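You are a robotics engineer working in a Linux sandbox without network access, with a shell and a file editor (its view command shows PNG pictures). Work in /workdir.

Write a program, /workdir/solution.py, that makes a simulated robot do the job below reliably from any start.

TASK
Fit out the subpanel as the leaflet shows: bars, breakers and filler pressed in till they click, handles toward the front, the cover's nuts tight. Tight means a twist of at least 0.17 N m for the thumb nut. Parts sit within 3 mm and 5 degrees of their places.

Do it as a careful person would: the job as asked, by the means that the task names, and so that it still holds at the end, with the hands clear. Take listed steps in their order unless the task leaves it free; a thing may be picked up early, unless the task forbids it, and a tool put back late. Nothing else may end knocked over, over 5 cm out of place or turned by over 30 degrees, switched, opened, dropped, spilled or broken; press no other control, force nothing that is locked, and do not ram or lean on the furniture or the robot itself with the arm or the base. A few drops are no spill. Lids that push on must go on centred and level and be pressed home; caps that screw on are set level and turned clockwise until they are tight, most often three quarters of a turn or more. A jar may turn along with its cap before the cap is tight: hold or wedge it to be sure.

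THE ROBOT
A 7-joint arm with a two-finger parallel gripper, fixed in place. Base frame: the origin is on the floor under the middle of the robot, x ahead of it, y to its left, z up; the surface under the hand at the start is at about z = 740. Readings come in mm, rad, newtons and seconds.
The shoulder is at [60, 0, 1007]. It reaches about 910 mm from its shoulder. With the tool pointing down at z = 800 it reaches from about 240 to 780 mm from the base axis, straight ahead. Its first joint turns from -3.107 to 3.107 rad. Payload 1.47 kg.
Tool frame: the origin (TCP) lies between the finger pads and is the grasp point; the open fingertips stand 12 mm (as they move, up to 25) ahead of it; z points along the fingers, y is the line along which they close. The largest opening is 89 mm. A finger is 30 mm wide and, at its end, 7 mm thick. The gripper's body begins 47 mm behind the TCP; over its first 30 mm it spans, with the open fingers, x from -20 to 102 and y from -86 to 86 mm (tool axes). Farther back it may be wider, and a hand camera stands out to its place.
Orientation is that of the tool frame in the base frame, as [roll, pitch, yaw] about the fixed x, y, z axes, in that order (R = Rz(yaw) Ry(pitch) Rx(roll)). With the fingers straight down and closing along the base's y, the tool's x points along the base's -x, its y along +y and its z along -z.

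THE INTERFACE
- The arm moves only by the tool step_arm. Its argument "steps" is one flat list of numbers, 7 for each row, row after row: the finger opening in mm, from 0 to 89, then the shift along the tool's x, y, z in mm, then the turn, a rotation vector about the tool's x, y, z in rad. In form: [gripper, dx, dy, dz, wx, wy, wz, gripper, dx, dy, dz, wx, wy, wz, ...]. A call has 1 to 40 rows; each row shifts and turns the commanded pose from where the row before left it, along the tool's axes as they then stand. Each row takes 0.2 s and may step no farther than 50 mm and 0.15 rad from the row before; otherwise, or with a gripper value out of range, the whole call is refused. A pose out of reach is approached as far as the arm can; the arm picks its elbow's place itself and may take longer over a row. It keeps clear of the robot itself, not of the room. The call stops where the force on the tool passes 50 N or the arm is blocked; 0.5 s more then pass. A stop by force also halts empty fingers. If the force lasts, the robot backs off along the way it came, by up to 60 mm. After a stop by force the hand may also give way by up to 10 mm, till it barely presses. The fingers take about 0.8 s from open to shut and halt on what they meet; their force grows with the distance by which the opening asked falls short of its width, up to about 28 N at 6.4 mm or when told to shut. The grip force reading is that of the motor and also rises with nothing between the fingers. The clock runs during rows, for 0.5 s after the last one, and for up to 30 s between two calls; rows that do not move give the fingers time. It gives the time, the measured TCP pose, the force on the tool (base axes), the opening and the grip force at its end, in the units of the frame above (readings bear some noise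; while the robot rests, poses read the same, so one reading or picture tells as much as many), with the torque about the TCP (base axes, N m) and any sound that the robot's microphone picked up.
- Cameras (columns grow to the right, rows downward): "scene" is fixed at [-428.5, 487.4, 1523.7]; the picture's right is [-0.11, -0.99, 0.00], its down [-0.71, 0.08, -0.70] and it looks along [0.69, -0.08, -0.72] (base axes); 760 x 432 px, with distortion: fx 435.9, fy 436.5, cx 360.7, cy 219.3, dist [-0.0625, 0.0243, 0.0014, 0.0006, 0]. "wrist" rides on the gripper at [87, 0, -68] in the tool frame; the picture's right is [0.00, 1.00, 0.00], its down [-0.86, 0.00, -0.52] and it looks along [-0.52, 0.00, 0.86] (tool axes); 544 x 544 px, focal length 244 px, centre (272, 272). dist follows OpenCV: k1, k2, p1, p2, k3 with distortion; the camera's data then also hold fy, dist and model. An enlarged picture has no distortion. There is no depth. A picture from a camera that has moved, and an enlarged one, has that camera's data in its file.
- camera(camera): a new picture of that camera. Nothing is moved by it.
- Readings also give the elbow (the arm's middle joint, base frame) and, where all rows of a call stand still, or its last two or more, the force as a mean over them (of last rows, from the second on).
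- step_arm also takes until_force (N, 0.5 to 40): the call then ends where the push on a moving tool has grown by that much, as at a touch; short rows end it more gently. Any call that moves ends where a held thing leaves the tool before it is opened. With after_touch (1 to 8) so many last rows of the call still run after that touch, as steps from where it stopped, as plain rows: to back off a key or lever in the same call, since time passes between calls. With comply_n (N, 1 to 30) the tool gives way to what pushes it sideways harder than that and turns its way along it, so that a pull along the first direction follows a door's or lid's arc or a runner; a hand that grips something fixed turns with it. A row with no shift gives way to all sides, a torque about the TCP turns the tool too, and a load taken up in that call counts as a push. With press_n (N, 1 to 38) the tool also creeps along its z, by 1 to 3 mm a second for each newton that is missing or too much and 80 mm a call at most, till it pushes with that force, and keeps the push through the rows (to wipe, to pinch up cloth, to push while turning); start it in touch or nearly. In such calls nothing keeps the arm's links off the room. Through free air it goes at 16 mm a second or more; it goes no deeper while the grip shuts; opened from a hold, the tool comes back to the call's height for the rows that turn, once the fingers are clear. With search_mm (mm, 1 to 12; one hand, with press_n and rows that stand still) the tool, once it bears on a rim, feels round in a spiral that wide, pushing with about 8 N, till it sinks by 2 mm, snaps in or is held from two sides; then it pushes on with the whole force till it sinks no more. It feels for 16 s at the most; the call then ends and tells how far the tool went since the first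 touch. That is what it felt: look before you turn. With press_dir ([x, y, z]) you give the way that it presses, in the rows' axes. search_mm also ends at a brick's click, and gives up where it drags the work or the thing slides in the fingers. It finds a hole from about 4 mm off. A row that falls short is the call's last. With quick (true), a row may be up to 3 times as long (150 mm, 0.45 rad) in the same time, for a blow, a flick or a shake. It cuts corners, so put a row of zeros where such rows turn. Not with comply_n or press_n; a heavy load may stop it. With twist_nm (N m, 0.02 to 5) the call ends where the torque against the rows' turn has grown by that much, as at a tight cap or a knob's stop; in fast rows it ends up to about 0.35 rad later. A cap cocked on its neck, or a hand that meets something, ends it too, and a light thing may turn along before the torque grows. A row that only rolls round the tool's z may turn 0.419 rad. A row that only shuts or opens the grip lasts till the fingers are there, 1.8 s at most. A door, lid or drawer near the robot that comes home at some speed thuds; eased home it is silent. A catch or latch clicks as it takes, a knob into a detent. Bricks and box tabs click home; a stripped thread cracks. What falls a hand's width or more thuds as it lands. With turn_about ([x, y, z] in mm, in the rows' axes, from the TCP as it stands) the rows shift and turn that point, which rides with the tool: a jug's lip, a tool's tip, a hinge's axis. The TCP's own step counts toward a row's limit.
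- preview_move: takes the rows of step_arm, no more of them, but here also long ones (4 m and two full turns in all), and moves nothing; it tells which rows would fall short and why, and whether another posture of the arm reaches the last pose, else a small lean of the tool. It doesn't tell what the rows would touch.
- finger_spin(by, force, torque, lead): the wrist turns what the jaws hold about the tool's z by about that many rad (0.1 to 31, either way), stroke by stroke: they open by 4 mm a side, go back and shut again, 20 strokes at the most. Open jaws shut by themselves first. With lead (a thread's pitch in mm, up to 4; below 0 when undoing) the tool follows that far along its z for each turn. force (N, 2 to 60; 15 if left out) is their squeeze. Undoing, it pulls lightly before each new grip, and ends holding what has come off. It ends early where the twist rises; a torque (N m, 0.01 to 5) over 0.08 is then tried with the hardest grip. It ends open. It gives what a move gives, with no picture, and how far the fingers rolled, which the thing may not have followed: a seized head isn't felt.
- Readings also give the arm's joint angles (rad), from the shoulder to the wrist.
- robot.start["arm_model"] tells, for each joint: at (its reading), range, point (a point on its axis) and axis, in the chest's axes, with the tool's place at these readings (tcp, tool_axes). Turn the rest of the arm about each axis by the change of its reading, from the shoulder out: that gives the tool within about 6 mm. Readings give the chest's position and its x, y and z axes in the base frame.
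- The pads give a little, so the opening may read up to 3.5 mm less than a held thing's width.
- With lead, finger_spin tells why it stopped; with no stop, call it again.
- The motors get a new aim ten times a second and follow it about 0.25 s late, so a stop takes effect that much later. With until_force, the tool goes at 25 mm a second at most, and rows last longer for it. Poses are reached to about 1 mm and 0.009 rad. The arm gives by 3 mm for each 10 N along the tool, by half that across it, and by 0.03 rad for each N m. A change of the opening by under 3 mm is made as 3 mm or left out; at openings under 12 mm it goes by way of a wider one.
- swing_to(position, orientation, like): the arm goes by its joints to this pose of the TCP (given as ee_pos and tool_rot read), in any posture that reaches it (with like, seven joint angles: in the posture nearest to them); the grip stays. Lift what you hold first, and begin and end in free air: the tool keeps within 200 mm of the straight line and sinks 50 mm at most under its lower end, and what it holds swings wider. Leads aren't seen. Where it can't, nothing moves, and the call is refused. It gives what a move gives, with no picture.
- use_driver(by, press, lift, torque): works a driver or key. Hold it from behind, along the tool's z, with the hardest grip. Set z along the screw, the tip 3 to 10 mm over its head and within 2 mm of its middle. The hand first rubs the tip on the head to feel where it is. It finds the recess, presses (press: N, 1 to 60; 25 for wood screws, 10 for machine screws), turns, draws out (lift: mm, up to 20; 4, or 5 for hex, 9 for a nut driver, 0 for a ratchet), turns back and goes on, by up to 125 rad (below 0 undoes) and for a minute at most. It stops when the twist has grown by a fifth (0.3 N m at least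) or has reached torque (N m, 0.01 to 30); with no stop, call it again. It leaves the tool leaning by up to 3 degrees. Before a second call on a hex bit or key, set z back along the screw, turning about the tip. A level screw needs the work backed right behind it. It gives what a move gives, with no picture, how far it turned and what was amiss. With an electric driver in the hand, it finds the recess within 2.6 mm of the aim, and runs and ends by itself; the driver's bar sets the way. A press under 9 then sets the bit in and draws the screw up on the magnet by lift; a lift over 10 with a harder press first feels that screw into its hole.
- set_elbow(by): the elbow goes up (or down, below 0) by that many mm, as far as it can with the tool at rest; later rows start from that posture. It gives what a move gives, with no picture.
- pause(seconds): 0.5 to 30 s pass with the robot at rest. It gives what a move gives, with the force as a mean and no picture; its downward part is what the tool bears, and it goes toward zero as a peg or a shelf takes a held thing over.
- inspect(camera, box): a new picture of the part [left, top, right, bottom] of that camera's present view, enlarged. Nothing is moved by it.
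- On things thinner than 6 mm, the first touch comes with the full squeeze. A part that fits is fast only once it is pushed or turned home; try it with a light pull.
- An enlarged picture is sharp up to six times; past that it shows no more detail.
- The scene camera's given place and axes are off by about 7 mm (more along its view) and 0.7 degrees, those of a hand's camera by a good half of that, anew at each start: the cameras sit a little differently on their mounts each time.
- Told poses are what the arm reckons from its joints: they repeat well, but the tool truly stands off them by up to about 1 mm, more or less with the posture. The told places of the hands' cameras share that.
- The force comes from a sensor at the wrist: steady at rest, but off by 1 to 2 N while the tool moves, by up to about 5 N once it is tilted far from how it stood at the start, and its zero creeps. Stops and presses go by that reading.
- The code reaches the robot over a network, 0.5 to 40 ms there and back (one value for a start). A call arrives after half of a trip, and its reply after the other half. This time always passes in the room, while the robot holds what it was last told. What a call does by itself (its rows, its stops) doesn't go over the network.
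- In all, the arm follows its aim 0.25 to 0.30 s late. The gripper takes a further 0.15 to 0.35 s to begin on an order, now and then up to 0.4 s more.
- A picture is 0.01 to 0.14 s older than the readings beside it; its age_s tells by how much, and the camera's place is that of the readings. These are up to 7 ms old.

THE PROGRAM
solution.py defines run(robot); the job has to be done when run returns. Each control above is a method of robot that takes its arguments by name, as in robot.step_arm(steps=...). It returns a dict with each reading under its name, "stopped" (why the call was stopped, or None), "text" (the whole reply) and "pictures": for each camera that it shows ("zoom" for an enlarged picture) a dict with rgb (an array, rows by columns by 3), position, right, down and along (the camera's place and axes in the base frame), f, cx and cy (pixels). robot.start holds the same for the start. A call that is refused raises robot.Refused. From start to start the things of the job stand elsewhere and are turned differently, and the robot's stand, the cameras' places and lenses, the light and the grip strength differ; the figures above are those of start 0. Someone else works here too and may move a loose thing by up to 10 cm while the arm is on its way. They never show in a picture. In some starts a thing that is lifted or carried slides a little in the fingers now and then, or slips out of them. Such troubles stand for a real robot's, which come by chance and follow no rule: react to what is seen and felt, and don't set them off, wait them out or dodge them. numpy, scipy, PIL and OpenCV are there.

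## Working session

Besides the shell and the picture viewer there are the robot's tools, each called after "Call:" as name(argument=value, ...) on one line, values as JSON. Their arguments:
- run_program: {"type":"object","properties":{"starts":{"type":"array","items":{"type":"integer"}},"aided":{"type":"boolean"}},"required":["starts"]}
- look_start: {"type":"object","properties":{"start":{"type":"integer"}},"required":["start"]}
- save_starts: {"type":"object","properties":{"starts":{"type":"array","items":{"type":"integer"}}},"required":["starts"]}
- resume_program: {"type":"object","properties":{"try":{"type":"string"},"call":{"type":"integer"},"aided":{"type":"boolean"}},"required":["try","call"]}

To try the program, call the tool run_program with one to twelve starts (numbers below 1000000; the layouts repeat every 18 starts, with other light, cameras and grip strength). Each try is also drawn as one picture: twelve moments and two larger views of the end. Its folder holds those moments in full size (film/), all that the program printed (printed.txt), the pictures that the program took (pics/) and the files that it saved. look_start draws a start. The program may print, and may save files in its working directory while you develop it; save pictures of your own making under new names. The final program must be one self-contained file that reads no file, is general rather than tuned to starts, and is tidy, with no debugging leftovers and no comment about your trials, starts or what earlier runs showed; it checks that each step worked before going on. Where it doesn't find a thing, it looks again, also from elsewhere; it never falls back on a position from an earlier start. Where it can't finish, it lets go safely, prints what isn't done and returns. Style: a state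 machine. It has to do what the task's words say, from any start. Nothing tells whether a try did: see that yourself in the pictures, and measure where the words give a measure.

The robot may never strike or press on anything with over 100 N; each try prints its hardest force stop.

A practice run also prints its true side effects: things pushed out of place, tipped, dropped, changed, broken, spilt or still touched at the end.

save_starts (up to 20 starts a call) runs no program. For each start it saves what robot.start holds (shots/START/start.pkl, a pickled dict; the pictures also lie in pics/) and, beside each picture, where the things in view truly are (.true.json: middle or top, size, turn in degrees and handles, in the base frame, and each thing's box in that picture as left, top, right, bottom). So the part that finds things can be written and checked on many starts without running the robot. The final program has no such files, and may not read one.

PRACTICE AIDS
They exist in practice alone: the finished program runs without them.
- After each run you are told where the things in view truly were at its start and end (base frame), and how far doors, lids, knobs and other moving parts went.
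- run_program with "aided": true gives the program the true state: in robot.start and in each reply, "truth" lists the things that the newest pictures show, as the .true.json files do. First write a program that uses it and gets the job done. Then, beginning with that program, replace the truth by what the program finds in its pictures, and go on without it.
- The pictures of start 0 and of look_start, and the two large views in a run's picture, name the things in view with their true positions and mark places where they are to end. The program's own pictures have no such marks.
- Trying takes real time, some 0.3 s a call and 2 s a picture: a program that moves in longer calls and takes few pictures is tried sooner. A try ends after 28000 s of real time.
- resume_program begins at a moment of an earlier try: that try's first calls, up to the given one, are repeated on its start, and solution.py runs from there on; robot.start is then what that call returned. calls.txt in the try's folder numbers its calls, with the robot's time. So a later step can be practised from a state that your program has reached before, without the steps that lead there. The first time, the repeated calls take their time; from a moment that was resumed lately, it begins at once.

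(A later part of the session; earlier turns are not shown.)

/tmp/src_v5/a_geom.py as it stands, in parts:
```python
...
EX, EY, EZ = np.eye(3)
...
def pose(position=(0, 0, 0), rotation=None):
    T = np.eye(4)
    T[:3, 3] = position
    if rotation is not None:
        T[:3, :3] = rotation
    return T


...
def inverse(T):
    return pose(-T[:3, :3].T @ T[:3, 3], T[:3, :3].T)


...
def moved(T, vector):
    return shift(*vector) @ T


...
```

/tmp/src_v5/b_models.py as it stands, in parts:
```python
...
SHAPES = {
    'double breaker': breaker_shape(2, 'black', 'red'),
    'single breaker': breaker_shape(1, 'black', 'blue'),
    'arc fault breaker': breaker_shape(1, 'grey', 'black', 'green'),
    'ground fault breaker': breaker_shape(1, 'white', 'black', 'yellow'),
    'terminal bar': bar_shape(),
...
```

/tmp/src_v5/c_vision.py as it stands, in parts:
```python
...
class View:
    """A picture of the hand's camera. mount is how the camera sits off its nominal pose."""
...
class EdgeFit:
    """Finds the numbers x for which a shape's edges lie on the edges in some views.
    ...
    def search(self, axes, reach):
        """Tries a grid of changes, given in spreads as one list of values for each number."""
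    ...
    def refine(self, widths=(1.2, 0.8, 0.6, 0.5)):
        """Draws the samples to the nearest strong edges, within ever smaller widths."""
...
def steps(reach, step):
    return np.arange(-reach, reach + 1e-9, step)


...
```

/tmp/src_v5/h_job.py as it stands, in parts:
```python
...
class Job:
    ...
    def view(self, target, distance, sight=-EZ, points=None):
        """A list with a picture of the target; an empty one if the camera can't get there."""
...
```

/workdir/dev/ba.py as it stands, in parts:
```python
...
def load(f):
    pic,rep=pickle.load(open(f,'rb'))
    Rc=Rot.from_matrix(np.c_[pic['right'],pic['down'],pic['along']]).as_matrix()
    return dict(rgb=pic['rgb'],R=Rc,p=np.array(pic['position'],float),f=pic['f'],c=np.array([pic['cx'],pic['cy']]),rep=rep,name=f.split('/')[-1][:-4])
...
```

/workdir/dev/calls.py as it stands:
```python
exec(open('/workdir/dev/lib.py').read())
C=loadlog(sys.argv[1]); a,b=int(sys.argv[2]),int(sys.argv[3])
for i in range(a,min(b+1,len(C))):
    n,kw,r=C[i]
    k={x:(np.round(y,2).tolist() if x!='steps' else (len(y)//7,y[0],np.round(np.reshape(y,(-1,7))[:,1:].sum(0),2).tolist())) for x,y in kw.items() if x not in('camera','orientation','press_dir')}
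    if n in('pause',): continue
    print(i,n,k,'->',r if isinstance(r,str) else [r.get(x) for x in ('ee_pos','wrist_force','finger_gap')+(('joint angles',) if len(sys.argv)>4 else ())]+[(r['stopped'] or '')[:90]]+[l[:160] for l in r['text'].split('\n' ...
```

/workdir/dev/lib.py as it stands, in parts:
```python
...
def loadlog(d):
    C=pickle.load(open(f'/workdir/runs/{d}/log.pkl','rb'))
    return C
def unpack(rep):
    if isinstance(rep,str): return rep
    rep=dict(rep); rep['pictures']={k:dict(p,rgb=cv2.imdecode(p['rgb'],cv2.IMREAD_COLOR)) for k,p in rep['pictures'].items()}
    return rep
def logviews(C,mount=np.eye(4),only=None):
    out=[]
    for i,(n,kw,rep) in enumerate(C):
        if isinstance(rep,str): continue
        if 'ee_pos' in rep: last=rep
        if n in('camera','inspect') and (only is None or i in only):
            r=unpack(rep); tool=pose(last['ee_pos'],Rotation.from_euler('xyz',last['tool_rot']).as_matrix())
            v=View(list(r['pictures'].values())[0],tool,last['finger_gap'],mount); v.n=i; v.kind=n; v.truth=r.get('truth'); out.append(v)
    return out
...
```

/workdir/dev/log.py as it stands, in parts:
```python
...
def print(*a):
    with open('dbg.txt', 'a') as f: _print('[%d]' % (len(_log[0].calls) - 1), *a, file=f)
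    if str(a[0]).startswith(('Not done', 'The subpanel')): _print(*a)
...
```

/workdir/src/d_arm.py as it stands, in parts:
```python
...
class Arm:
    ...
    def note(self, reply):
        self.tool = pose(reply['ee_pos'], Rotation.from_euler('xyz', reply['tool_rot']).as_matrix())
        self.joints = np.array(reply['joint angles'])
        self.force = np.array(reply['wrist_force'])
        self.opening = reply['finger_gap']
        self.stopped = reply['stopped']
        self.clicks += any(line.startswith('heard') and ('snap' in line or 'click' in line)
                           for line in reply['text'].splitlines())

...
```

```bash
cd /workdir; ls runs/024_start21 runs/024_start22 | head -20; tail -2 runs/024_start22/dbg.txt | cut -c1-200; for s in 18 19 27; do echo "== $s"; grep -E "spin|Setback in screw" runs/024_start$s/dbg.txt | cut -c1-200; done; python dev/calls.py 024_start27 812 826 | cut -c1-330
```

```text
runs/024_start21:
dbg.txt
held131.pkl
held97.pkl
pics
plan119.pkl
plan82.pkl
printed.txt
ref47.pkl
solution.py

runs/024_start22:
dbg.txt
held128.pkl
held184.pkl
held238.pkl
held289.pkl
held343.pkl
held393.pkl
held429.pkl
[583]   held [  0.46   0.44 -48.75] [-0.41 -0.48 38.44] 0.76 0.71 185 74.1 [ 0.56  0.56  0.01  1.82  0.05  0.6  -0.25]
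[585]   set down -0.2927153337816435 [ 0.3 -1.  -0.1] [ 0.56  0.64  0.02  1.83  0.05  0.5  -0.26]
== 18
[852]   spin 4.320809649980561 [-0.7 -0.5 -0.5] 37.5 None [ 0.93  0.42  0.41  1.89 -0.24  0.87  0.15]
[855]   spin 1.2275479398899733 [-0.6 -0.5 -0.7] 37.5 None [ 0.86  0.44  0.48  1.88 -0.29  0.89  0.19]
[858]   spin 5.317024833625169 [-1.3 -1.7 -0.6] 24.0 it has come off its thread and is still held [ 0.78  0.45  0.57  1.89 -0.3   0.89 -0.15]
[861] Setback in screw: the left thumb nut did not come tight
[917]   spin -0.07005712041473089 [-0.6 -0.1 -1.1] 37.5 the twist at the wrist rose to the torque asked for [ 1.2   0.4   0.1   1.89 -0.05  0.86  0.81]
[963]   spin 3.9694467488532155 [-0.5 -0.7 -0.5] 38.0 None [ 0.52  0.2   0.31  2.18 -0.06  0.77  0.09]
[966]   spin -0.03255413038880306 [-1.1 -0.7  0. ] 38.0 None [ 0.46  0.22  0.37  2.17 -0.1   0.78  0.12]
[969]   spin -0.03510169475066505 [-0.9 -0.5 -0.6] 37.5 the twist at the wrist rose to the torque asked for [ 0.42  0.22  0.41  2.18 -0.12  0.77 -0.18]
== 19
[1000]   spin 2.4365465153972536 [0.3 0.6 0.3] 37.6 None [ 0.17  0.05  0.12  2.37 -0.01  0.73 -0.22]
[1003]   spin 6.044108904108157 [-0.4  0.5  0.3] 24.0 it has come off its thread and is still held [ 0.15  0.03  0.15  2.38 -0.04  0.72 -0.54]
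[1006] Setback in screw: the left thumb nut did not come tight
[1064]   spin 3.6990290124466583 [-1.4  0.   0.6] 24.0 it has come off its thread and is still held [ 0.18  0.05  0.12  2.37 -0.01  0.73 -0.29]
[1067] Setback in screw: the left thumb nut did not come tight
[1121]   spin -1.1555412057679177 [-0.9  0.4  0.7] 24.8 it has come off its thread and is still held [ 0.28  0.05  0.01  2.39 -0.    0.69  2.14]
[1124] Setback in screw: the left thumb nut did not come tight
[1178]   spin -0.15303976994641744 [1.1 0.6 0.9] 37.6 the twist at the wrist rose to the torque asked for [ 0.26  0.05  0.03  2.37 -0.01  0.71  0.82]
[1224]   spin 3.7451255827397745 [1.  0.9 1.1] 37.6 None [-0.23  0.05 -0.07  2.36  0.03  0.74  0.2 ]
[1227]   spin 0.24497762917576438 [1.1 1.  1.2] 37.6 None [-0.16  0.05 -0.13  2.38  0.    0.71  0.24]
[1231]   spin -1.9555068268379046 [1.  0.9 1.2] 37.6 the twist at the wrist rose to the torque asked for [-0.17  0.05 -0.13  2.38  0.01  0.7  -0.32]
== 27
[817]   spin 3.322392843753505 [-0.3  0.1  0.2] 37.6 None [ 0.78  0.69 -0.44  1.49  0.33  1.04  2.88]
[820]   spin 1.3202332111376336 [-0.2 -0.1 -0.1] 37.6 None [ 0.76  0.69 -0.41  1.48  0.31  1.04  2.89]
[823]   spin 9.819766537351938 [-0.1 -0.1  0.1] 0.0 the grip shut on nothing [ 0.35  0.64  0.14  1.49 -0.11  1.02  0.09]
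[826] Setback in screw: the left thumb nut did not come tight
[884]   spin 10.9583730401489 [-0.2 -0.2  0. ] 0.0 the grip shut on nothing [ 0.35  0.63  0.15  1.5  -0.14  1.02  0.12]
[887] Setback in screw: the left thumb nut did not come tight
[945]   spin 4.646088671703978 [-0.2 -0.3  0.1] 86.0 the twist at the wrist rose to the torque asked for [ 0.56  0.64 -0.14  1.49  0.11  1.02  1.6 ]
[995]   spin 3.8065631846454835 [-0.4 -0.6  0.5] 38.0 None [ 0.6   0.52 -0.64  1.81  0.4   0.93  2.94]
[998]   spin 0.003339303767347701 [-0.4 -0.2  0.1] 38.0 None [ 0.62  0.54 -0.66  1.81  0.41  0.93  2.94]
[1000]   spin -0.9956497013355374 [-0.4 -0.4  0.2] 37.6 the twist at the wrist rose to the torque asked for [ 0.06  0.44 -0.01  1.82 -0.    0.88 -0.17]
812 step_arm {'steps': (1, 0.0, [-0.46, 0.4, -0.28, 0.0, 0.0, 0.0])} -> [[620.5, 274.0, 860.9], [-0.2, 0.0, -0.1], 24.8, '']
813 step_arm {'steps': (1, 0.0, [0.19, -0.73, 0.22, 0.0, 0.0, 0.0])} -> [[619.6, 275.1, 860.6], [-0.3, 0.0, -0.2], 24.8, '']
814 step_arm {'steps': (1, 0.0, [0.42, 0.68, -0.08, 0.0, 0.0, 0.0])} -> [[621.3, 275.0, 860.6], [-0.4, -0.1, -0.2], 24.8, '']
815 step_arm {'steps': (1, 0.0, [-1.0, -0.26, -0.09, 0.0, 0.0, 0.0])} -> [[619.7, 275.1, 860.8], [-0.4, 0.1, -0.2], 24.8, '']
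816 step_arm {'steps': (12, 0.0, [0.25, 0.6, 22.12, -0.0, -0.0, -0.0]), 'until_force': 4.0} -> [[620.4, 274.1, 848.8], [-0.2, 0.0, 0.3], 24.8, 'stopped in row 10: the force on the tool changed by as much as was asked; the commanded po']
817 finger_spin {'by': 15.71, 'force': 20, 'torque': 0.3, 'lead': 1.0} -> [[620.7, 273.9, 846.0], [-0.3, 0.1, 0.2], 37.6, '', 'fingers rolled: 15.708', 'strokes: 6']
818 step_arm {'steps': (1, 40.0, [0.0, 0.0, 0.0, 0.0, 0.0, 0.0])} -> [[620.7, 273.9, 846.0], [-0.4, 0.1, 0.1], 40.3, '']
819 step_arm {'steps': (1, 40.0, [0.32, 0.97, -0.38, 0.01, 0.0, 0.0])} -> [[620.1, 274.6, 847.2], [-0.2, 0.0, 0.0], 40.3, '']
820 finger_spin {'by': 15.71, 'force': 20, 'torque': 0.3, 'lead': 1.0} -> [[620.4, 273.5, 844.0], [-0.2, -0.1, -0.1], 37.6, '', 'fingers rolled: 15.708', 'strokes: 6']
821 step_arm {'steps': (1, 40.0, [0.0, 0.0, 0.0, 0.0, 0.0, 0.0])} -> [[620.4, 273.5, 843.9], [-0.1, 0.0, 0.1], 40.3, '']
822 step_arm {'steps': (1, 40.0, [-0.14, 1.16, 0.02, 0.01, -0.0, -0.0])} -> [[619.4, 274.5, 843.5], [0.0, 0.0, 0.1], 40.3, '']
823 finger_spin {'by': 15.71, 'force': 20, 'torque': 0.3, 'lead': 1.0} -> [[618.9, 276.5, 852.5], [-0.1, -0.1, 0.1], 0.0, 'the grip shut on nothing', 'heard: pop', 'fingers rolled: 0.0', 'strokes: 0']
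824 step_arm {'steps': (1, 36.0, [0.0, 0.0, 0.0, 0.0, 0.0, 0.0])} -> [[618.7, 276.4, 853.0], [-0.3, 0.0, 0.2], 36.0, '']
825 step_arm {'steps': (4, 36.0, [0.03, -0.0, -15.0, 0.0, 0.0, 0.0])} -> [[618.7, 276.5, 868.0], [-0.4, -0.2, 0.1], 36.0, '']
826 step_arm {'steps': (3, 36.0, [0.17, -0.0, -85.0, 0.0, 0.0, 0.0])} -> [[618.1, 277.3, 953.2], [-0.2, 0.0, 0.3], 36.0, '']
```

```bash
cd /workdir; cat > /tmp/pop.py <<'E'
import sys,glob,pickle,os
from collections import Counter
cnt=Counter()
for f in sorted(glob.glob('/workdir/runs/0[12]*/log.pkl')):
    C=pickle.load(open(f,'rb'))
    for i,(n,kw,r) in enumerate(C):
        if isinstance(r,dict) and 'text' in r:
            for l in r['text'].splitlines():
                if l.startswith('heard'):
                    cnt[n,l]+=1
                    if 'pop' in l and n!='finger_spin': print(f.split('/')[3],i,n,l,r['ee_pos'])
for k,v in cnt.most_common(): print(v,k)
E
python /tmp/pop.py; ls runs/024_start27 | grep -v pkl; ls runs/018_start6 | grep -v pkl
```

```text
021_start5 1080 step_arm heard: pop [453.4, 331.3, 840.5]
022_start0 653 step_arm heard: pop [350.9, 436.4, 853.5]
022_start17 592 step_arm heard: pop [421.5, 506.4, 841.1]
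024_start19 779 step_arm heard: pop [503.8, -16.2, 841.0]
024_start27 572 step_arm heard: pop [656.6, 160.8, 835.3]
024_start28 801 step_arm heard: pop [386.6, 400.7, 842.5]
252 ('step_arm', 'heard: snap')
13 ('step_arm', 'heard: thud')
10 ('finger_spin', 'heard: pop')
6 ('step_arm', 'heard: pop')
2 ('swing_to', 'heard: thud')
1 ('step_arm', 'heard: thud, thud')
1 ('step_arm', 'heard: snap, snap')
calls.txt
dbg.txt
film
film.png
pics
printed.txt
solution.py
calls.txt
film
film.png
pics
printed.txt
solution.py
```

```bash
cd /workdir; for x in "022_start0 651 657" "022_start17 590 593" "024_start19 776 781" "024_start27 570 574" "024_start28 799 803"; do echo "== $x"; python dev/calls.py $x | cut -c1-270 | sed -E 's/the commanded po[a-z]*//; s/the force on the tool changed by as much as was asked/touch/'; done; python - <<'E'
import json
t=json.load(open('/workdir/shots/0/pics/000_scene.true.json')); print(t.keys()); print(t['things'][3]); print([ (k,v) for k,v in t.items() if k!='things'])
E
```

```text
== 022_start0 651 657
651 step_arm {'steps': (1, 0.0, [0.93, -0.87, -0.78, -0.0, 0.0, -0.0])} -> [[348.7, 438.2, 852.4], [-3.0, 3.0, -2.1], 42.1, '']
652 step_arm {'steps': (1, 0.0, [1.08, 0.02, 0.02, 0.0, 0.0, 0.0])} -> [[348.8, 438.2, 852.5], [-3.2, 3.7, -1.8], 42.1, '']
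653 step_arm {'steps': (1, 0.0, [1.16, 0.09, 0.11, 0.0, 0.0, 0.0])} -> [[350.9, 436.4, 853.5], [-2.6, 2.9, -0.2], 42.1, '', 'heard: pop']
654 step_arm {'steps': (1, 0.0, [-1.59, 0.45, 1.15, 0.0, 0.0, 0.0])} -> [[349.7, 437.0, 851.6], [-1.5, 3.2, -0.6], 42.1, '']
655 step_arm {'steps': (1, 0.0, [-0.55, 0.02, -0.77, 0.0, 0.0, 0.0])} -> [[349.6, 436.9, 852.0], [-0.7, 2.1, -1.5], 42.1, '']
656 step_arm {'steps': (11, 0.0, [-0.7, -0.36, 21.63, -0.0, 0.0, -0.0]), 'until_force': 4.0} -> [[349.2, 437.8, 844.1], [-0.6, 1.0, -0.1], 42.1, 'stopped in row 6: touch; ']
657 step_arm {'steps': (1, 52.0, [0.0, 0.0, 0.0, 0.0, 0.0, 0.0])} -> [[349.4, 436.6, 844.2], [-0.2, 1.1, 0.1], 52.4, '']
== 022_start17 590 593
590 step_arm {'steps': (1, 0.0, [-0.67, 0.46, 0.04, 0.0, 0.0, 0.0])} -> [[420.5, 507.7, 851.7], [3.9, -2.4, -2.2], 42.0, '']
591 step_arm {'steps': (12, 0.0, [-0.19, -0.02, 22.35, -0.01, -0.01, -0.01]), 'until_force': 4.0} -> [[421.0, 507.9, 846.7], [0.7, -1.4, -0.9], 42.0, 'stopped in row 7: touch; ']
592 step_arm {'steps': (2, 0.0, [0.0, 0.0, 0.0, 0.0, 0.0, 0.0]), 'press_n': 10, 'search_mm': 4} -> [[421.5, 506.4, 841.1], [-0.4, 0.3, 1.2], 42.0, 'stopped in row 2: it sank and bears again, or is held from two sides;  i', 'the tool went since the firs
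593 step_arm {'steps': (1, 52.0, [0.0, 0.0, 0.0, 0.0, 0.0, 0.0])} -> [[421.4, 506.4, 841.1], [-0.2, -0.1, 0.8], 52.4, '', 'heard: snap']
== 024_start19 776 781
776 step_arm {'steps': (1, 0.0, [-0.14, -0.11, -0.47, 0.0, 0.0, 0.0])} -> [[506.7, -16.9, 852.3], [0.0, 0.7, -1.1], 41.9, '']
777 step_arm {'steps': (1, 0.0, [-0.29, -0.41, 0.23, 0.0, 0.0, 0.0])} -> [[506.7, -16.9, 852.3], [0.1, 0.8, -1.0], 41.9, '']
778 step_arm {'steps': (12, 0.0, [-0.32, -0.32, 22.23, 0.0, -0.0, 0.0]), 'until_force': 4.0} -> [[506.2, -17.2, 841.0], [-0.2, 0.7, 0.2], 41.9, 'stopped in row 8: touch; ']
779 step_arm {'steps': (2, 0.0, [0.0, 0.0, 0.0, 0.0, 0.0, 0.0]), 'press_n': 10, 'search_mm': 4} -> [[503.8, -16.2, 841.0], [0.1, 0.7, 1.0], 41.9, 'stopped in row 2: it sank and bears again, or is held from two sides;  i', 'the tool went since the first
780 step_arm {'steps': (2, 0.0, [0.0, 0.0, 0.0, 0.0, 0.0, 0.0])} -> [[503.8, -16.2, 841.0], [0.4, 0.9, 1.0], 41.9, '']
781 step_arm {'steps': (5, 0.0, [-0.04, 0.55, -19.99, 0.0, 0.0, 0.0]), 'until_force': 15} -> [[503.5, -16.3, 861.1], [-0.1, -0.2, -1.3], 41.9, '', 'heard: snap']
== 024_start27 570 574
570 step_arm {'steps': (1, 0.0, [-0.66, -0.66, -0.66, 0.0, 0.0, 0.0])} -> [[657.0, 158.9, 852.9], [0.1, 0.0, -1.5], 41.9, '']
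571 step_arm {'steps': (12, 0.0, [0.29, 0.46, 22.51, 0.0, 0.0, 0.0]), 'until_force': 4.0} -> [[656.5, 158.9, 840.8], [-0.2, 0.5, -1.3], 41.9, 'stopped in row 9: touch; ']
572 step_arm {'steps': (2, 0.0, [0.0, 0.0, 0.0, 0.0, 0.0, 0.0]), 'press_n': 10, 'search_mm': 4} -> [[656.6, 160.8, 835.3], [-0.8, -0.2, 0.8], 41.9, 'stopped in row 2: it sank and bears again, or is held from two sides;  i', 'the tool went since the fir
573 step_arm {'steps': (8, 0.0, [0.0, 0.0, 0.0, 0.0, 0.0, 0.0]), 'press_n': 22} -> [[656.5, 159.9, 833.7], [-12.2, -4.3, 18.6], 41.9, '', 'heard: snap, snap']
574 step_arm {'steps': (5, 0.0, [0.0, 0.0, 0.0, 0.0, 0.0, 0.0]), 'press_n': 1.5} -> [[656.3, 159.8, 833.7], [-4.8, -2.6, 0.5], 41.9, '']
== 024_start28 799 803
799 step_arm {'steps': (1, 0.0, [-0.64, -0.12, -0.5, 0.0, 0.0, 0.0])} -> [[386.2, 401.9, 851.9], [4.8, -3.8, -3.0], 42.2, '']
800 step_arm {'steps': (11, 0.0, [-0.46, 0.07, 21.5, 0.01, -0.0, -0.0]), 'until_force': 4.0} -> [[386.7, 402.2, 848.3], [1.1, -1.1, -1.8], 42.2, 'stopped in row 5: touch; ']
801 step_arm {'steps': (2, 0.0, [0.0, 0.0, 0.0, 0.0, 0.0, 0.0]), 'press_n': 10, 'search_mm': 4} -> [[386.6, 400.7, 842.5], [0.4, -0.3, 0.2], 42.2, 'stopped in row 2: it sank and bears again, or is held from two sides;  i', 'the tool went since the firs
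802 step_arm {'steps': (1, 52.0, [0.0, 0.0, 0.0, 0.0, 0.0, 0.0])} -> [[386.6, 400.7, 842.5], [0.2, -0.3, -0.2], 52.5, '']
803 step_arm {'steps': (4, 52.0, [-0.14, 0.0, -15.0, 0.0, 0.0, 0.0])} -> [[387.2, 400.3, 857.2], [0.6, -0.2, -0.5], 52.5, '']
dict_keys(['time_s', 'things'])
{'name': 'double breaker', 'centre': [624.0, 235.0, 765.0], 'size': [50.0, 74.0, 68.0], 'yaw': 19.0, 'tilt': 90, 'foot_top_z': [740.0, 790.0], 'box': [388, 120, 417, 149]}
[('time_s', 0.0)]
```

```bash
cd /workdir; cat > /tmp/pop.py <<'E'
import sys,glob,pickle,os,re
for f in sorted(sum((glob.glob('/workdir/runs/%s*/log.pkl'%p) for p in sys.argv[1:]),[])):
    C=pickle.load(open(f,'rb')); s=[]; bal=0
    for i,(n,kw,r) in enumerate(C):
        if isinstance(r,dict) and 'text' in r:
            for l in r['text'].splitlines():
                if l.startswith('heard'):
                    for w in l[7:].split(', '):
                        bal+=(w=='snap')-(w=='pop')
                        s.append('s%d%s'%(i,'' if kw.get('press_n',0)>15 else '*') if w=='snap' else 'POP%d%s'%(i,'f' if n=='finger_spin' else '') if w=='pop' else w[0])
    print(f.split('/')[3],bal,' '.join(s))
E
python /tmp/pop.py 015 016 018 021 022 024
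```

```text
015_start1 9 s145 s206 s250 s288 s360 s399 s473 s522 s660
015_start9 9 s138 s227 s293 s328 s370 s413 s448 s524 s666
016_start10 4 s92 t s210 t s299 s388
016_start11 9 s150 s246 s364 s402 s444 s591 s633 s795 s927
016_start12 9 s197 s291 s328 s367 s406 s444 s481 s526 s683
016_start13 7 s118 s205 s279 s349 s449 s494 s531
018_start10 9 s103 s241 s424 s572 s630 s680 s733 s824 s1026
018_start6 8 s129 s235 s352 s406 s647 s705 s784 s927 POP1018f s1170
021_start14 1 t t t s756
021_start2 9 s336 s812 s871 s1018 s1066 s1364 s1421 s1610 t t s2077
021_start3 0 
021_start5 9 s110 s482 s534 s681 s736 s796 s1023 POP1080 s1081* s1093 t s2289
021_start7 8 s99 s180 s274 s331 s616 s908 s963 s1130 t
021_start8 0 t
022_start0 7 s194 s309 s396 s443 s494 s548 s600 POP653 s667 POP780f s947
022_start13 8 s138 s278 s366 s456 s578 s631 s687 s785 POP892f s1055
022_start14 4 s108 s187 s239 s289
022_start15 8 s108 s190 s281 s333 s381 t s489 s534 s633 POP736f s1011
022_start16 9 s106 t s294 s387 s441 s491 s544 s600 s835 s1098
022_start17 9 s112 s217 s298 s349 s396 s450 s503 POP592 s593* s605 s820
022_start4 9 s138 s191 s315 s373 s420 s509 s563 s659 s866
022_start8 9 s177 s306 s351 s403 s524 s580 s631 s696 s953
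024_start18 8 s224 s300 s383 s440 s489 s542 s596 s717 POP858f s1020
024_start19 8 s278 s439 s493 s549 s639 s694 POP779 s781* s831 s901 POP1003f s1281
024_start20 8 s182 s287 s336 s390 s441 s495 s544 s634 POP737f s899
024_start23 8 s107 s280 s329 s380 s432 s558 s688 s785 POP986f s1207
024_start25 8 s133 s213 s305 s359 s409 s463 s515 s580 POP679f s817
024_start27 8 s166 s321 s407 s463 s514 POP572 s573 s573 s630 s723 POP823f s1047
024_start28 8 s108 s265 s488 s541 s595 s651 s700 POP801 s812 s1059
024_start29 9 s140 s244 s379 s432 s491 s546 s689 s752 s947
```

```bash
cd /workdir
cp /tmp/pop.py dev/pop.py; sed -n '/^def slipped/,/^def [a-e,g-z]/p' src/c_vision.py | head -60; cat > /tmp/ins.py <<'E'
import sys; sys.path.insert(0,'/workdir/dev')
from lib import *
import re
num=lambda s:[float(x) for x in re.findall(r'-?\d+\.?\d*(?:e-?\d+)?',s)]
rows=[]
for d in sorted(sum((glob.glob('/workdir/runs/%s*/log.pkl'%p) for p in sys.argv[1:]),[])):
    d=d.split('/')[3]; C=loadlog(d); P=pickle.load(open(sorted(glob.glob(f'/workdir/runs/{d}/ref*.pkl'))[-1],'rb'))[0]
    cur=None; done=0
    for l in open(f'/workdir/runs/{d}/dbg.txt'):
        n=int(l[1:l.index(']')]) if l[0]=='[' else 0; w=l[l.index(']')+1:].split()
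        if not w: continue
        v=num(l[l.index(']')+1:])
        if w[0]=='plan': cur=dict(d=d,kind=w[1],slot=done,line=[]) if 'final' in w and 'breaker' in w else None
        if w[0]=='Done:': done+=1
        if cur is None: continue
        if w[0]=='take': cur['take']=v[:6]
        if w[0]=='held': cur['s0']=v[:3]; cur['ds']=v[3:6]; cur['sup']=v[6:8]; cur['tool']=Rotation.from_euler('xyz',C[n-1][2]['tool_rot']).as_matrix()
        if w[0]=='line': cur['line'].append((v,P[:3,:3].T@C[n][2]['wrist_force']))
        if w[0]=='bears': cur['bears']=v[:3]; cur['n']=n; rows.append(cur)
        if w[0]=='search': cur['search']=v[:3]
        if w[0]=='eased': cur['eased']=v[:3]
pickle.dump(rows,open('/tmp/ins.pkl','wb'))
for r in rows:
    sx=np.sign((P[:3,:3].T@r['tool'])[0,0])
    F=r['line'][-1][1]-r['line'][0][1] if len(r['line'])>1 else np.zeros(3)*np.nan
    if 'search' in r or abs(F[0])>1.5 or abs(r['ds'][0])>1.2:
        print(r['d'][1:].replace('start',''),r['n'],r['slot'],'s0',np.round(r['s0'],1),'ds',np.round(r['ds'],1),'F',F.round(1),'bears',np.round(r['bears'],1),'search',np.round(r.get('search',[]),1))
print(len(rows))
E
python /tmp/ins.py 022 024 | sed -E 's/ +/ /g'
```

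```text
def slipped(x):
    """How a thing can move between the pads: along the tool's x and z, and about its y."""
    return twist((x[0], 0, x[1], 0, x[2], 0))


def fit_held(shape, held, view):
    """How far a thing has slipped from its pose held in the tool's frame, and the fit that gave it."""
    to_camera = inverse(view.camera) @ view.tool
    fit = EdgeFit(shape, [view], lambda x, _: to_camera @ slipped(x) @ held, (3, 3, 0.05), margin=2.0)
    fit.search([steps(2, 0.2), steps(2, 0.2), steps(2, 0.4)], 12).refine()
    return fit.x, fit


# ---------------------------------------------------------------- finding the box

def spot_box(view):
22_0 492 4 s0 [ -1. 1.2 -15.8] ds [ 0.6 -0.4 -8.3] F [nan nan nan] bears [-0.9 0.1 6.9] search [-1.6 -0. 0.8]
22_13 363 2 s0 [-1.6 1.2 1.4] ds [ 0.1 -0. 1. ] F [ 0.3 -0.3 0.2] bears [-0. -0. 6.3] search [ 0.1 -0.8 0.5]
22_13 455 3 s0 [ 1.2 0.7 -30.1] ds [-1.9 0.4 26.1] F [ 0.1 -0. -0.1] bears [-0.2 0.1 0.2] search []
22_13 773 7 s0 [-1. 0.9 -9.3] ds [-0.2 0. -0.2] F [ 2.3 -0.6 -0.7] bears [0.2 0.1 9. ] search []
22_14 288 3 s0 [-1.4 0.1 0.2] ds [ 0.6 -0.4 -5.8] F [1.8 0.4 0.8] bears [-0.1 -0.2 0.8] search []
22_15 622 7 s0 [ 0.1 0.9 -6.7] ds [ 0. 0.2 -1.7] F [-2.8 -0.9 0. ] bears [-0.2 0.4 7.8] search []
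22_16 439 3 s0 [ -0.1 1.1 -23.8] ds [ 0.4 -0.5 -2.8] F [ 0.2 0.4 -0.2] bears [-0.2 0.1 5.8] search [-0.4 -0.4 1.4]
22_16 598 6 s0 [ 0.7 0.4 -26.8] ds [ 0.1 -0. 2. ] F [-0.1 -0.1 0.2] bears [-0. -0.1 5.6] search [-0.1 -0.2 0.2]
22_16 827 7 s0 [ 1.2 0.9 -23.6] ds [-0.7 -0.6 14.3] F [-6.7 1.1 1.3] bears [-0.9 0.5 7.5] search []
22_17 296 2 s0 [ -0.8 1.8 -20.4] ds [-1.6 0.3 24.2] F [nan nan nan] bears [ 0.8 -0.7 1.2] search []
22_17 394 4 s0 [ 1.3 1.2 -26.5] ds [-0.1 -0.3 6.7] F [nan nan nan] bears [0.2 0.1 7.2] search [-0.2 -0.5 0.8]
22_17 502 6 s0 [ 1.2 1.2 -30.2] ds [-0.1 -0.1 4.6] F [1.7 0.1 0.1] bears [-0. 0.2 1.1] search []
22_17 591 7 s0 [-1.4 1.7 -5.6] ds [-0.1 -0.5 -1.2] F [ 4.1 0.7 -1.3] bears [ 0.5 0.5 13.4] search [ 1. -0.6 7.8]
22_4 371 3 s0 [ -0. 1.5 -18.7] ds [-0.5 -1.1 12.5] F [-0.1 0.1 0.1] bears [-0. -0.4 6.5] search [-0.4 -1.2 0.9]
22_4 507 5 s0 [ 0.2 1.8 -6.4] ds [-0.3 -0. 2.2] F [ 0.1 0.1 -0.4] bears [-0.6 0.3 7.1] search [-0.6 -0. 0.8]
22_8 578 5 s0 [ -0.1 1.2 -11.3] ds [-0.6 0.3 6.9] F [ 0.1 -0.2 -0.1] bears [-0.3 0.1 6. ] search [-1.1 -0.5 0.6]
22_8 629 6 s0 [ 1.5 -0.3 -33.2] ds [-0.5 0.5 7.1] F [-0.1 0.1 -0.4] bears [-0.2 0.6 6.4] search [ 0.4 -0.1 0.4]
22_8 683 7 s0 [-0.3 1. -4.2] ds [ 0.3 -0.4 -3.1] F [-3.1 -0. 0.2] bears [-0.3 0.4 7.2] search []
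24_18 487 4 s0 [ -0.1 1. -21.8] ds [ 0.7 -0.4 -7.8] F [nan nan nan] bears [-0.2 0.2 6.5] search [-0.4 -0.7 1.2]
24_18 541 5 s0 [-2.8 1.8 30.6] ds [ 2.2 -0.4 -53.9] F [0.8 0.1 0.1] bears [0.2 0.2 0.7] search []
24_18 595 6 s0 [-1.4 1.5 -4.3] ds [ 2.8 -1.2 -29.7] F [-0. 0.6 0.1] bears [-0. -0.1 0.7] search []
24_18 703 7 s0 [-2.4 1.2 14.2] ds [ 0.8 -1. -14.9] F [ 4.7 -0.7 0. ] bears [0.3 0.6 8.3] search []
24_19 490 2 s0 [ 0.6 0.7 -13.2] ds [-0. 0.1 -0.2] F [nan nan nan] bears [-0.1 0.2 6. ] search [-0.4 -0.6 0.4]
24_19 692 5 s0 [ 0.3 1.2 -5.6] ds [ 0.2 -0.6 0.4] F [ 0.1 -0. 0. ] bears [-0.2 0.3 7.4] search [ 1.4 0.3 -0.4]
24_19 778 6 s0 [ 1.6 -0.6 -34.7] ds [ 2.6 5. -102.9] F [-0.2 -0.1 0. ] bears [ 0. -0.1 6.9] search [-0.2 -0.6 6.9]
24_19 830 6 s0 [ 1.5 -0.8 -30.7] ds [-0.7 0.8 6.8] F [ 2.5 0.2 -0.6] bears [ 0.3 -0.7 0.8] search []
24_20 542 6 s0 [ 0.9 0.6 -33.4] ds [-0.2 -0. 6.3] F [ 0.6 0.1 -0.8] bears [-0.6 0.5 5.8] search [0.1 0.1 0.9]
24_20 625 7 s0 [ 1. 1.7 -20.5] ds [ 0.2 0.1 -4.9] F [-5.9 -1. 0.3] bears [-0.5 0.6 8.2] search []
24_23 487 5 s0 [-1.5 1.4 31.8] ds [ 1.7 2. -26.3] F [-0.1 0.2 -0.1] bears [-0.8 0.1 4.4] search [-0.7 -0.1 4.3]
24_23 687 6 s0 [ 1.6 0.4 -35.3] ds [-1.4 0.2 20.9] F [-0.4 -0.2 0. ] bears [-0. 0.4 0.4] search []
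24_23 774 7 s0 [ -0.5 2. -22.4] ds [-1.2 -0.3 17.3] F [ 2.9 -0.9 -0.4] bears [ 0.3 1.6 15. ] search [0.6 0.1 6.2]
24_25 357 3 s0 [ 0.5 0.6 -27.2] ds [-1.3 -0.3 23.8] F [ 0.4 -0.1 0.1] bears [0.3 0.2 5.8] search [-0.3 0.1 0.4]
24_27 404 2 s0 [-0.4 1.4 2.6] ds [-0. 0.2 -0.6] F [nan nan nan] bears [-0.2 -0.4 6.6] search [-0.5 -1. 0.8]
24_27 571 5 s0 [-0.1 0.9 -5.1] ds [-0.2 0. -0.9] F [ 0.1 0.1 -0.1] bears [-0.2 0. 6.4] search [-0.9 -0.2 0.8]
24_27 714 7 s0 [ 0.6 1.1 -27. ] ds [-1.4 -0.4 23.8] F [-2.3 0.3 -0.7] bears [0.2 0.2 8.9] search []
24_28 348 2 s0 [-1.4 1.9 -2.8] ds [ 3. 5.2 -142.3] F [nan nan nan] bears [0.7 0.1 7.8] search [-0.6 0.5 4.5]
24_28 440 2 s0 [-0.7 0.4 -9.9] ds [ 0.8 6.1 -7.1] F [nan nan nan] bears [-0.1 -0.4 11.3] search [ 0.4 -0.4 5.9]
24_28 593 4 s0 [ -0.6 1.7 -21.4] ds [ 0.3 -0.4 1.7] F [-0.1 0.1 -0.5] bears [-0.2 -0.4 6.9] search [-0.3 -0.4 1.2]
24_28 648 5 s0 [ -0.7 1.9 -18.5] ds [-2. 0.6 48.3] F [0.1 0.1 0.2] bears [ 0.5 -0.2 6.2] search [-0.2 0.2 1.1]
24_28 699 6 s0 [-1.8 2.2 6.2] ds [ 2.4 -2.1 -13.1] F [-0.2 -0.1 -0.1] bears [-0.6 -0.1 0.3] search []
24_28 800 7 s0 [-3.2 2.6 37.5] ds [ 1.3 -1. -40.8] F [ 5.8 0.7 -1.7] bears [ 0.7 0.2 13.9] search [ 0.9 -1.3 8.1]
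24_29 324 2 s0 [ 1.5 1.7 -22.8] ds [ 0.2 3.7 10.8] F [-0.2 -0.1 0.4] bears [-1.7 0.1 9.2] search [-2.3 -0.1 5.3]
24_29 490 4 s0 [-1.6 1.4 15.7] ds [ 2.4 -0.7 -51. ] F [ 0.1 -0.2 -0.1] bears [-0.2 -0.2 0.9] search []
24_29 544 5 s0 [ 0.3 1.2 -6.4] ds [-1.8 0.9 70.3] F [ 3.6 0.6 -0.6] bears [ 0.4 0.4 11.3] search [ 0.5 -0.7 0.7]
97
```

```bash
cd /workdir; sed -n '/^class EdgeFit/,/^def slipped/p' src/c_vision.py; sed -n '/^def surroundings/,/^$/p' src/*.py
```

```text
class EdgeFit:
    """Finds the numbers x for which a shape's edges lie on the edges in some views.

    place(x, view) gives the shape's pose in that view's camera frame; x starts at 0, and
    spread is how far each number is expected to be off."""

    STEP = 0.5

    def __init__(self, shape, views, place, spread, others=(), margin=3.0):
        self.shape, self.views, self.place, self.others = shape, views, place, others
        self.spread = np.asarray(spread, float)
        self.x = np.zeros(len(spread))
        self.margin = margin
        self.support = self.seen = 0.0
        self.information = np.eye(len(spread))

    def visible(self, view, T):
        """The weight of each edge sample in this view, 0 where it is hidden, and its tone."""
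        shape = self.shape
        sight = inverse(T)[:3, 3] - shape.points
        sight /= np.linalg.norm(sight, axis=1)[:, None]
        a, b = (sight * shape.left).sum(1), (sight * shape.right).sum(1)
        inner = shape.solid & (np.minimum(a, b) > 0.05)
        weights = shape.weights * np.where(inner, 0.5, 1.0) * (np.maximum(a, b) > np.where(shape.solid, 0.02, 0.25))
        facing = weights > 0
        weights[facing] *= view.shows(shape, view.camera @ T, shape.points[facing], self.others, self.margin)
        return weights, shape.tones * ~inner

    def measure(self, reach):
        """Edge strength across each visible sample, and how x moves the sample that way."""
        found = []
        n = int(reach / self.STEP) + 2
        for view in self.views:
            T = self.place(self.x, view)
            weights, tones = self.visible(view, T)
            i = np.flatnonzero(weights)
            if len(i) < 5:
                continue
            points = self.shape.points[i]
            local = apply(T, points)
            pixels = view.pixels(local)
            along = view.pixels(apply(T, points + self.shape.tangents[i])) - pixels
            length = np.linalg.norm(along, axis=1)[:, None] + 1e-9
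            across = along[:, ::-1] * (1, -1) / length
            scale = view.f / local[:, 2:]
            slopes = [((view.pixels(apply(self.place(self.x + d, view), points)) - pixels) * across / scale).sum(1)
                      for d in np.diag(self.spread * 1e-3)]
            line = pixels[:, None] + (across * scale)[:, None] * (np.arange(-n, n + 1) * self.STEP)[:, None]
            values = sum(sample(view.smooth, line + k * along[:, None]) for k in (-0.7, 0, 0.7))
            around = ndimage.uniform_filter1d(values.mean(2), 25, axis=1)[:, 1:-1] + 1
            rise = (values[:, 2:] - values[:, :-2]) * (np.maximum(1, 1.5 / scale) / around)[..., None]
            outward = ((view.pixels(apply(T, points + self.shape.outward[i])) - pixels) * across).sum(1)
            likely = rise.sum(2) * (outward * tones[i])[:, None] <= 0
            strength = np.linalg.norm(rise, axis=2) * likely * view.inside(line[:, 1:-1], 2)
            found.append((strength, np.array(slopes).T * 1e3, weights[i] * np.minimum(1, 2 * length / scale)[:, 0]))
        return [np.concatenate(part) for part in zip(*found)] if found else None

    def search(self, axes, reach):
        """Tries a grid of changes, given in spreads as one list of values for each number."""
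        found = self.measure(reach)
        if found is None:
            return self
        strength, slopes, weights = found
        every = slice(None, None, len(weights) // 600 + 1)
        merit = ndimage.maximum_filter1d(strength / (strength + 0.15), 3, axis=1)[every]
        merit = np.pad(merit * weights[every, None], ((0, 0), (1, 1)))
        axes = list(axes) + [[0]] * (len(self.x) - len(axes))
        grid = np.array(list(itertools.product(*axes)), np.float32)
        totals = []
        for chunk in np.array_split(grid, len(grid) // 2000 + 1):
            bins = np.rint(chunk @ slopes[every].T.astype(np.float32) / self.STEP).astype(int) + merit.shape[1] // 2
            totals.append(merit[np.arange(len(merit)), np.clip(bins, 0, merit.shape[1] - 1)].sum(1))
        self.x = self.x + grid[np.argmax(np.concatenate(totals))] * self.spread
        return self

    def refine(self, widths=(1.2, 0.8, 0.6, 0.5)):
        """Draws the samples to the nearest strong edges, within ever smaller widths."""
        for width in widths:
            found = self.measure(3 * width + 0.5)
            if found is None:
                self.support = self.seen = 0.0
                break
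            strength, slopes, weights = found
            before, here, after = strength[:, :-2], strength[:, 1:-1], strength[:, 2:]
            offsets = (np.arange(here.shape[1]) - here.shape[1] // 2) * self.STEP
            offsets = offsets + self.STEP * (after - before) / (2 * np.maximum(2 * here - before - after, 1e-6))
            merit = np.where((here >= before) & (here > after), here ** 2 / (here ** 2 + 0.08 ** 2), 0)
            change, rows = np.zeros(len(self.x)), np.arange(len(weights))
            for _ in range(5):
                miss = offsets - (slopes @ change)[:, None]
                pull = merit * np.exp(-0.5 * (miss / width) ** 2)
                best = (pull * np.sqrt(here)).argmax(1)
                w = weights * pull[rows, best] / width ** 2
                self.information = slopes.T @ (slopes * w[:, None]) + np.eye(len(change))
                change = np.linalg.solve(self.information, slopes.T @ (w * offsets[rows, best]) - self.x / self.spread)
            self.x = self.x + change * self.spread
            self.seen = weights.sum()
            self.support = float(weights @ pull.max(1) / self.seen)
        return self


def steps(reach, step):
    return np.arange(-reach, reach + 1e-9, step)


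def slide(T, shape, x):
    """T shifted along the bench, turned about the shape's middle and raised."""
    middle = apply(T, shape.middle)
    return flat(*(middle + (x[0], x[1], x[3])), x[2]) @ moved(T, -middle)


def fit_resting(shape, T, views, others=(), reach=5.0, lift=0.15):
    """The pose of a thing that rests near T, and the fit that gave it."""
    fit = EdgeFit(shape, views, lambda x, view: inverse(view.camera) @ slide(T, shape, x),
                  (reach, reach, reach / shape.radius, lift), others)
    if reach > 6:
        fit.search([steps(1, 0.125)] * 3, 2.4 * reach)
    fit.search([steps(min(1, 4 / reach), 0.8 / reach)] * 3 + [steps(1, 0.25) if lift > 1 else [0]], 10).refine()
    return slide(T, shape, fit.x), fit


def fit_free(shape, T, views, others=()):
    """The pose of a thing that lies near T at any angle, and the fit that gave it."""
    def place(x):
        return T @ shift(*shape.middle) @ twist(x) @ shift(*-shape.middle)

    fit = EdgeFit(shape, views, lambda x, view: inverse(view.camera) @ place(x), [3] * 3 + [4 / shape.radius] * 3, others)
    fit.refine((2.2, 1.6, 1.2, 0.8, 0.6, 0.5))
    return place(fit.x), fit


def slipped(x):
def surroundings(thing, margin=12):
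    """Points round a thing, for a picture of it."""
    shape = thing.shape
    return apply(thing.pose, list(itertools.product(*zip(shape.low - margin, shape.high + margin))))
```

```bash
cd /workdir; cat > /tmp/sl.py <<'E'
import sys; sys.path.insert(0,'/workdir/dev')
from lib import *
import re
num=lambda s:[float(x) for x in re.findall(r'-?\d+\.?\d*(?:e-?\d+)?',s)]
rows=[]
for d in sorted(sum((glob.glob('/workdir/runs/%s*/log.pkl'%p) for p in sys.argv[1:]),[])):
    d=d.split('/')[3]; C=loadlog(d); P,M=pickle.load(open(sorted(glob.glob(f'/workdir/runs/{d}/ref*.pkl'))[-1],'rb'))
    cur=None
    for l in open(f'/workdir/runs/{d}/dbg.txt'):
        n=int(l[1:l.index(']')]) if l[0]=='[' else 0; w=l[l.index(']')+1:].split()
        if not w: continue
        v=num(l[l.index(']')+1:])
        if w[0]=='plan': cur=dict(d=d) if 'final' in w else None
        if cur is None: continue
        if w[0]=='take': cur['n0']=n+2
        if w[0]=='held': cur['n1']=n
        if w[0]=='bears' and 'n1' in cur:
            cur['kind'],cur['held']=pickle.load(open(f'/workdir/runs/{d}/held{cur["n0"]}.pkl','rb'))
            cur['views']=logviews(C,M,only=(cur['n0'],cur['n1'])); cur['bears']=v[2]; rows.append(cur)
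        if w[0]=='search': cur['bears']=v[2]
pickle.dump([{**r,'views':[(v.rgb,{k:x for k,x in v.__dict__.items() if k!='rgb' and np.size(x)<1000}) for v in r['views']]} for r in rows],open('/tmp/sl.pkl','wb'))
print(len(rows))
E
python /tmp/sl.py 021 022 024; cat > /tmp/sl2.py <<'E'
import sys; sys.path.insert(0,'/workdir/dev')
from lib import *
def mk(rgb,d):
    v=View.__new__(View); v.__dict__.update(d); v.rgb=rgb; return v
def fit_slide(shape, held, view, down):
    to_camera = inverse(view.camera) @ view.tool
    fit = EdgeFit(shape, [view], lambda x, _: to_camera @ moved(held, down * x[0] + EX * x[1]), (5, 0.7), margin=2.0)
    fit.search([np.arange(-0.6, 2, 0.1), steps(2, 1)], 12).refine()
    return fit.x[0], fit.support
R=pickle.load(open('/tmp/sl.pkl','rb')); out={}
for r in R:
    V=[mk(*x) for x in r['views']]; down=-V[1].tool[2,:3]
    (a,sa),(b,sb)=[fit_slide(SHAPES[r['kind']],r['held'],v,down) for v in V]
    out.setdefault(r['kind'].split()[-1],[]).append((a,b-a,r['bears'],sa,sb,r['d'],r['n1']))
for k,L in out.items():
    A=np.array([x[:5] for x in L]); med=np.median(A[:,2]); q=(abs(A[:,1])<1.2)&(abs(A[:,2]-med)<1.8)
    print(k,len(L),'quiet',q.sum(),'abs',A[q,0].mean().round(2),A[q,0].std().round(2),'diff sd',A[q,1].std().round(2),'bears',med)
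    for x,ok in zip(L,q):
        if not ok and not (k=='breaker' and abs(x[1])<1.2 and x[2]>6.5): print('   ',np.round(x[:5],1),*x[5:])
E
python /tmp/sl2.py; sed -n '/^class View/,/def pixels/p' src/c_vision.py
```

```text
class View:
    """A picture of the hand's camera. mount is how the camera sits off its nominal pose."""

    def __init__(self, picture, tool, opening, mount):
        self.rgb = np.ascontiguousarray(picture['rgb'][..., :3])
        self.camera = tool @ CAMERA @ mount
        self.f = float(picture['f'])
        self.centre = np.array([picture['cx'], picture['cy']], float) - 0.5
        self.tool, self.opening = tool, round(opening)
        self.size = np.array(self.rgb.shape[1::-1])
        self.hand = np.minimum(cv2.distanceTransform(1 - self.draw_hand(), cv2.DIST_L2, 3), 1e4) * 110 / self.f
        self.smooth = cv2.GaussianBlur(self.rgb.astype(np.float32), (0, 0), 0.8) + 14
        self.logs = np.log(self.smooth)

    @cached_property
    def colours(self):
        """Each pixel's brightness against the bench's, its yellowness and its redness."""
        red, green, blue = np.moveaxis(self.logs, 2, 0)
        bench = (red - blue > 0.25) & (red > green) & (red - green < 0.35) & ~self.hand_mask()
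        usual = np.median(self.logs[bench], axis=0) if bench.mean() > 0.02 else self.logs.mean() + BENCH_TINT
        red, green, blue = np.moveaxis(self.logs - usual + BENCH_TINT, 2, 0)
        return np.dstack([green, green - blue, red - green]).astype(np.float32)

    @cached_property
    def wood(self):
        return cv2.morphologyEx(PAINTS['wood'](*np.moveaxis(self.colours, 2, 0)), cv2.MORPH_OPEN, np.ones((3, 3)))

    def pixels(self, local):bash: 18260 Killed                     python /tmp/sl.py 021 022 024
Traceback (most recent call last):
  File "/tmp/sl2.py", line 10, in <module>
    R=pickle.load(open('/tmp/sl.pkl','rb')); out={}
                  ~~~~^^^^^^^^^^^^^^^^^^^^
FileNotFoundError: [Errno 2] No such file or directory: '/tmp/sl.pkl'
```

```bash
cd /workdir; free -m | head -2; python - <<'E'
s=open('/tmp/sl.py').read()
s=s.replace("cur['views']=logviews(C,M,only=(cur['n0'],cur['n1']));","cur['views']=[(C[k][2],C[k-1][2],M) for k in (cur['n0'],cur['n1'])];")
s=s[:s.index('pickle.dump([')]+"pickle.dump(rows,open('/tmp/sl.pkl','wb')); print(len(rows))\n"
open('/tmp/sl.py','w').write(s)
s=open('/tmp/sl2.py').read()
s=s.replace("""def mk(rgb,d):
    v=View.__new__(View); v.__dict__.update(d); v.rgb=rgb; return v""","""def mk(rep,last,M):
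    return View(list(unpack(rep)['pictures'].values())[0],pose(last['ee_pos'],Rotation.from_euler('xyz',last['tool_rot']).as_matrix()),last['finger_gap'],M)""")
open('/tmp/sl2.py','w').write(s)
E
python /tmp/sl.py 021 022 024; python /tmp/sl2.py
```

```text
               total        used        free      shared  buff/cache   available
Mem:            3987         345        3573          13         287        3642
227
bar 39 quiet 32 abs 0.39 0.4 diff sd 0.27 bears 1.32
    [0.5 2.2 3.  0.8 0.8] 022_start15 181
    [0.1 2.7 3.4 0.8 0.9] 024_start18 292
    [-0.1  5.9  7.2  0.8  0.7] 024_start19 238
    [-0.   2.4  2.9  0.8  0.8] 024_start19 270
    [0.3 0.2 3.2 0.8 0.8] 024_start20 173
    [1.  0.3 3.5 0.8 0.8] 024_start20 282
    [0.6 1.5 2.8 0.8 0.9] 024_start29 236
breaker 115 quiet 84 abs 1.0 0.49 diff sd 0.52 bears 0.85
    [ 1.  -1.7  0.2  0.5  0.5] 021_start5 1011
    [ 0.9 -1.6  0.6  0.7  0.7] 021_start7 601
    [0.3 6.9 6.9 0.6 0.7] 024_start19 785
    [-0.7  1.4  0.8  0.6  0.7] 024_start19 817
    [ 0.8 -1.6  0.2  0.7  0.7] 024_start20 433
    [ 2.  -1.3  1.3  0.7  0.7] 024_start23 368
    [1.2 2.1 4.3 0.7 0.7] 024_start23 477
    [ 2.  -0.5  6.2  0.7  0.6] 024_start23 761
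    [ 1.5 -0.   3.1  0.7  0.6] 024_start25 296
    [ 1.4 -1.6  1.   0.8  0.7] 024_start27 506
    [1.9 1.9 4.5 0.7 0.5] 024_start28 355
    [0.4 5.5 5.9 0.7 0.5] 024_start28 447
    [ 1.9 -1.7  0.3  0.5  0.5] 024_start28 691
    [1.8 4.  5.3 0.6 0.6] 024_start29 331
cover 20 quiet 10 abs 0.22 0.26 diff sd 0.22 bears -0.765
    [ 0.1  0.6 15.7  0.6  0.4] 021_start5 1484
    [-0.4  1.3 -1.   0.8  0.5] 022_start0 709
    [ 0.4  1.3 -0.3  0.7  0.5] 022_start13 827
    [ 0.1  1.3 -0.8  0.8  0.5] 022_start4 697
    [-0.7  2.   4.1  0.6  0.5] 022_start8 746
    [-0.1  1.7 -0.8  0.7  0.5] 022_start8 778
    [-0.7  1.7 -0.9  0.6  0.5] 024_start18 754
    [-0.4  1.5 -0.8  0.7  0.5] 024_start19 942
    [-0.6  1.9 -0.5  0.6  0.6] 024_start20 672
    [ 0.1  1.3 -0.8  0.7  0.5] 024_start23 921
nut 36 quiet 34 abs -0.49 0.3 diff sd 0.19 bears 5.59
    [-0.9 -0.   7.6  0.8  0.8] 021_start7 1323
    [ 0.3 -2.5  3.7  0.7  0.7] 024_start28 901
plate 17 quiet 11 abs 1.1 0.32 diff sd 0.54 bears 0.62
    [0.  1.2 0.1 0.7 0.5] 022_start13 1046
    [0.9 0.2 3.3 0.8 0.6] 022_start15 1008
    [0.8 1.6 1.8 0.7 0.6] 022_start8 944
    [ 3.6 -3.5  1.6  0.6  0.6] 024_start18 1011
    [1.1 3.2 3.4 0.8 0.7] 024_start19 1273
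    [ 1.  -1.2  2.   0.8  0.5] 024_start25 809
```

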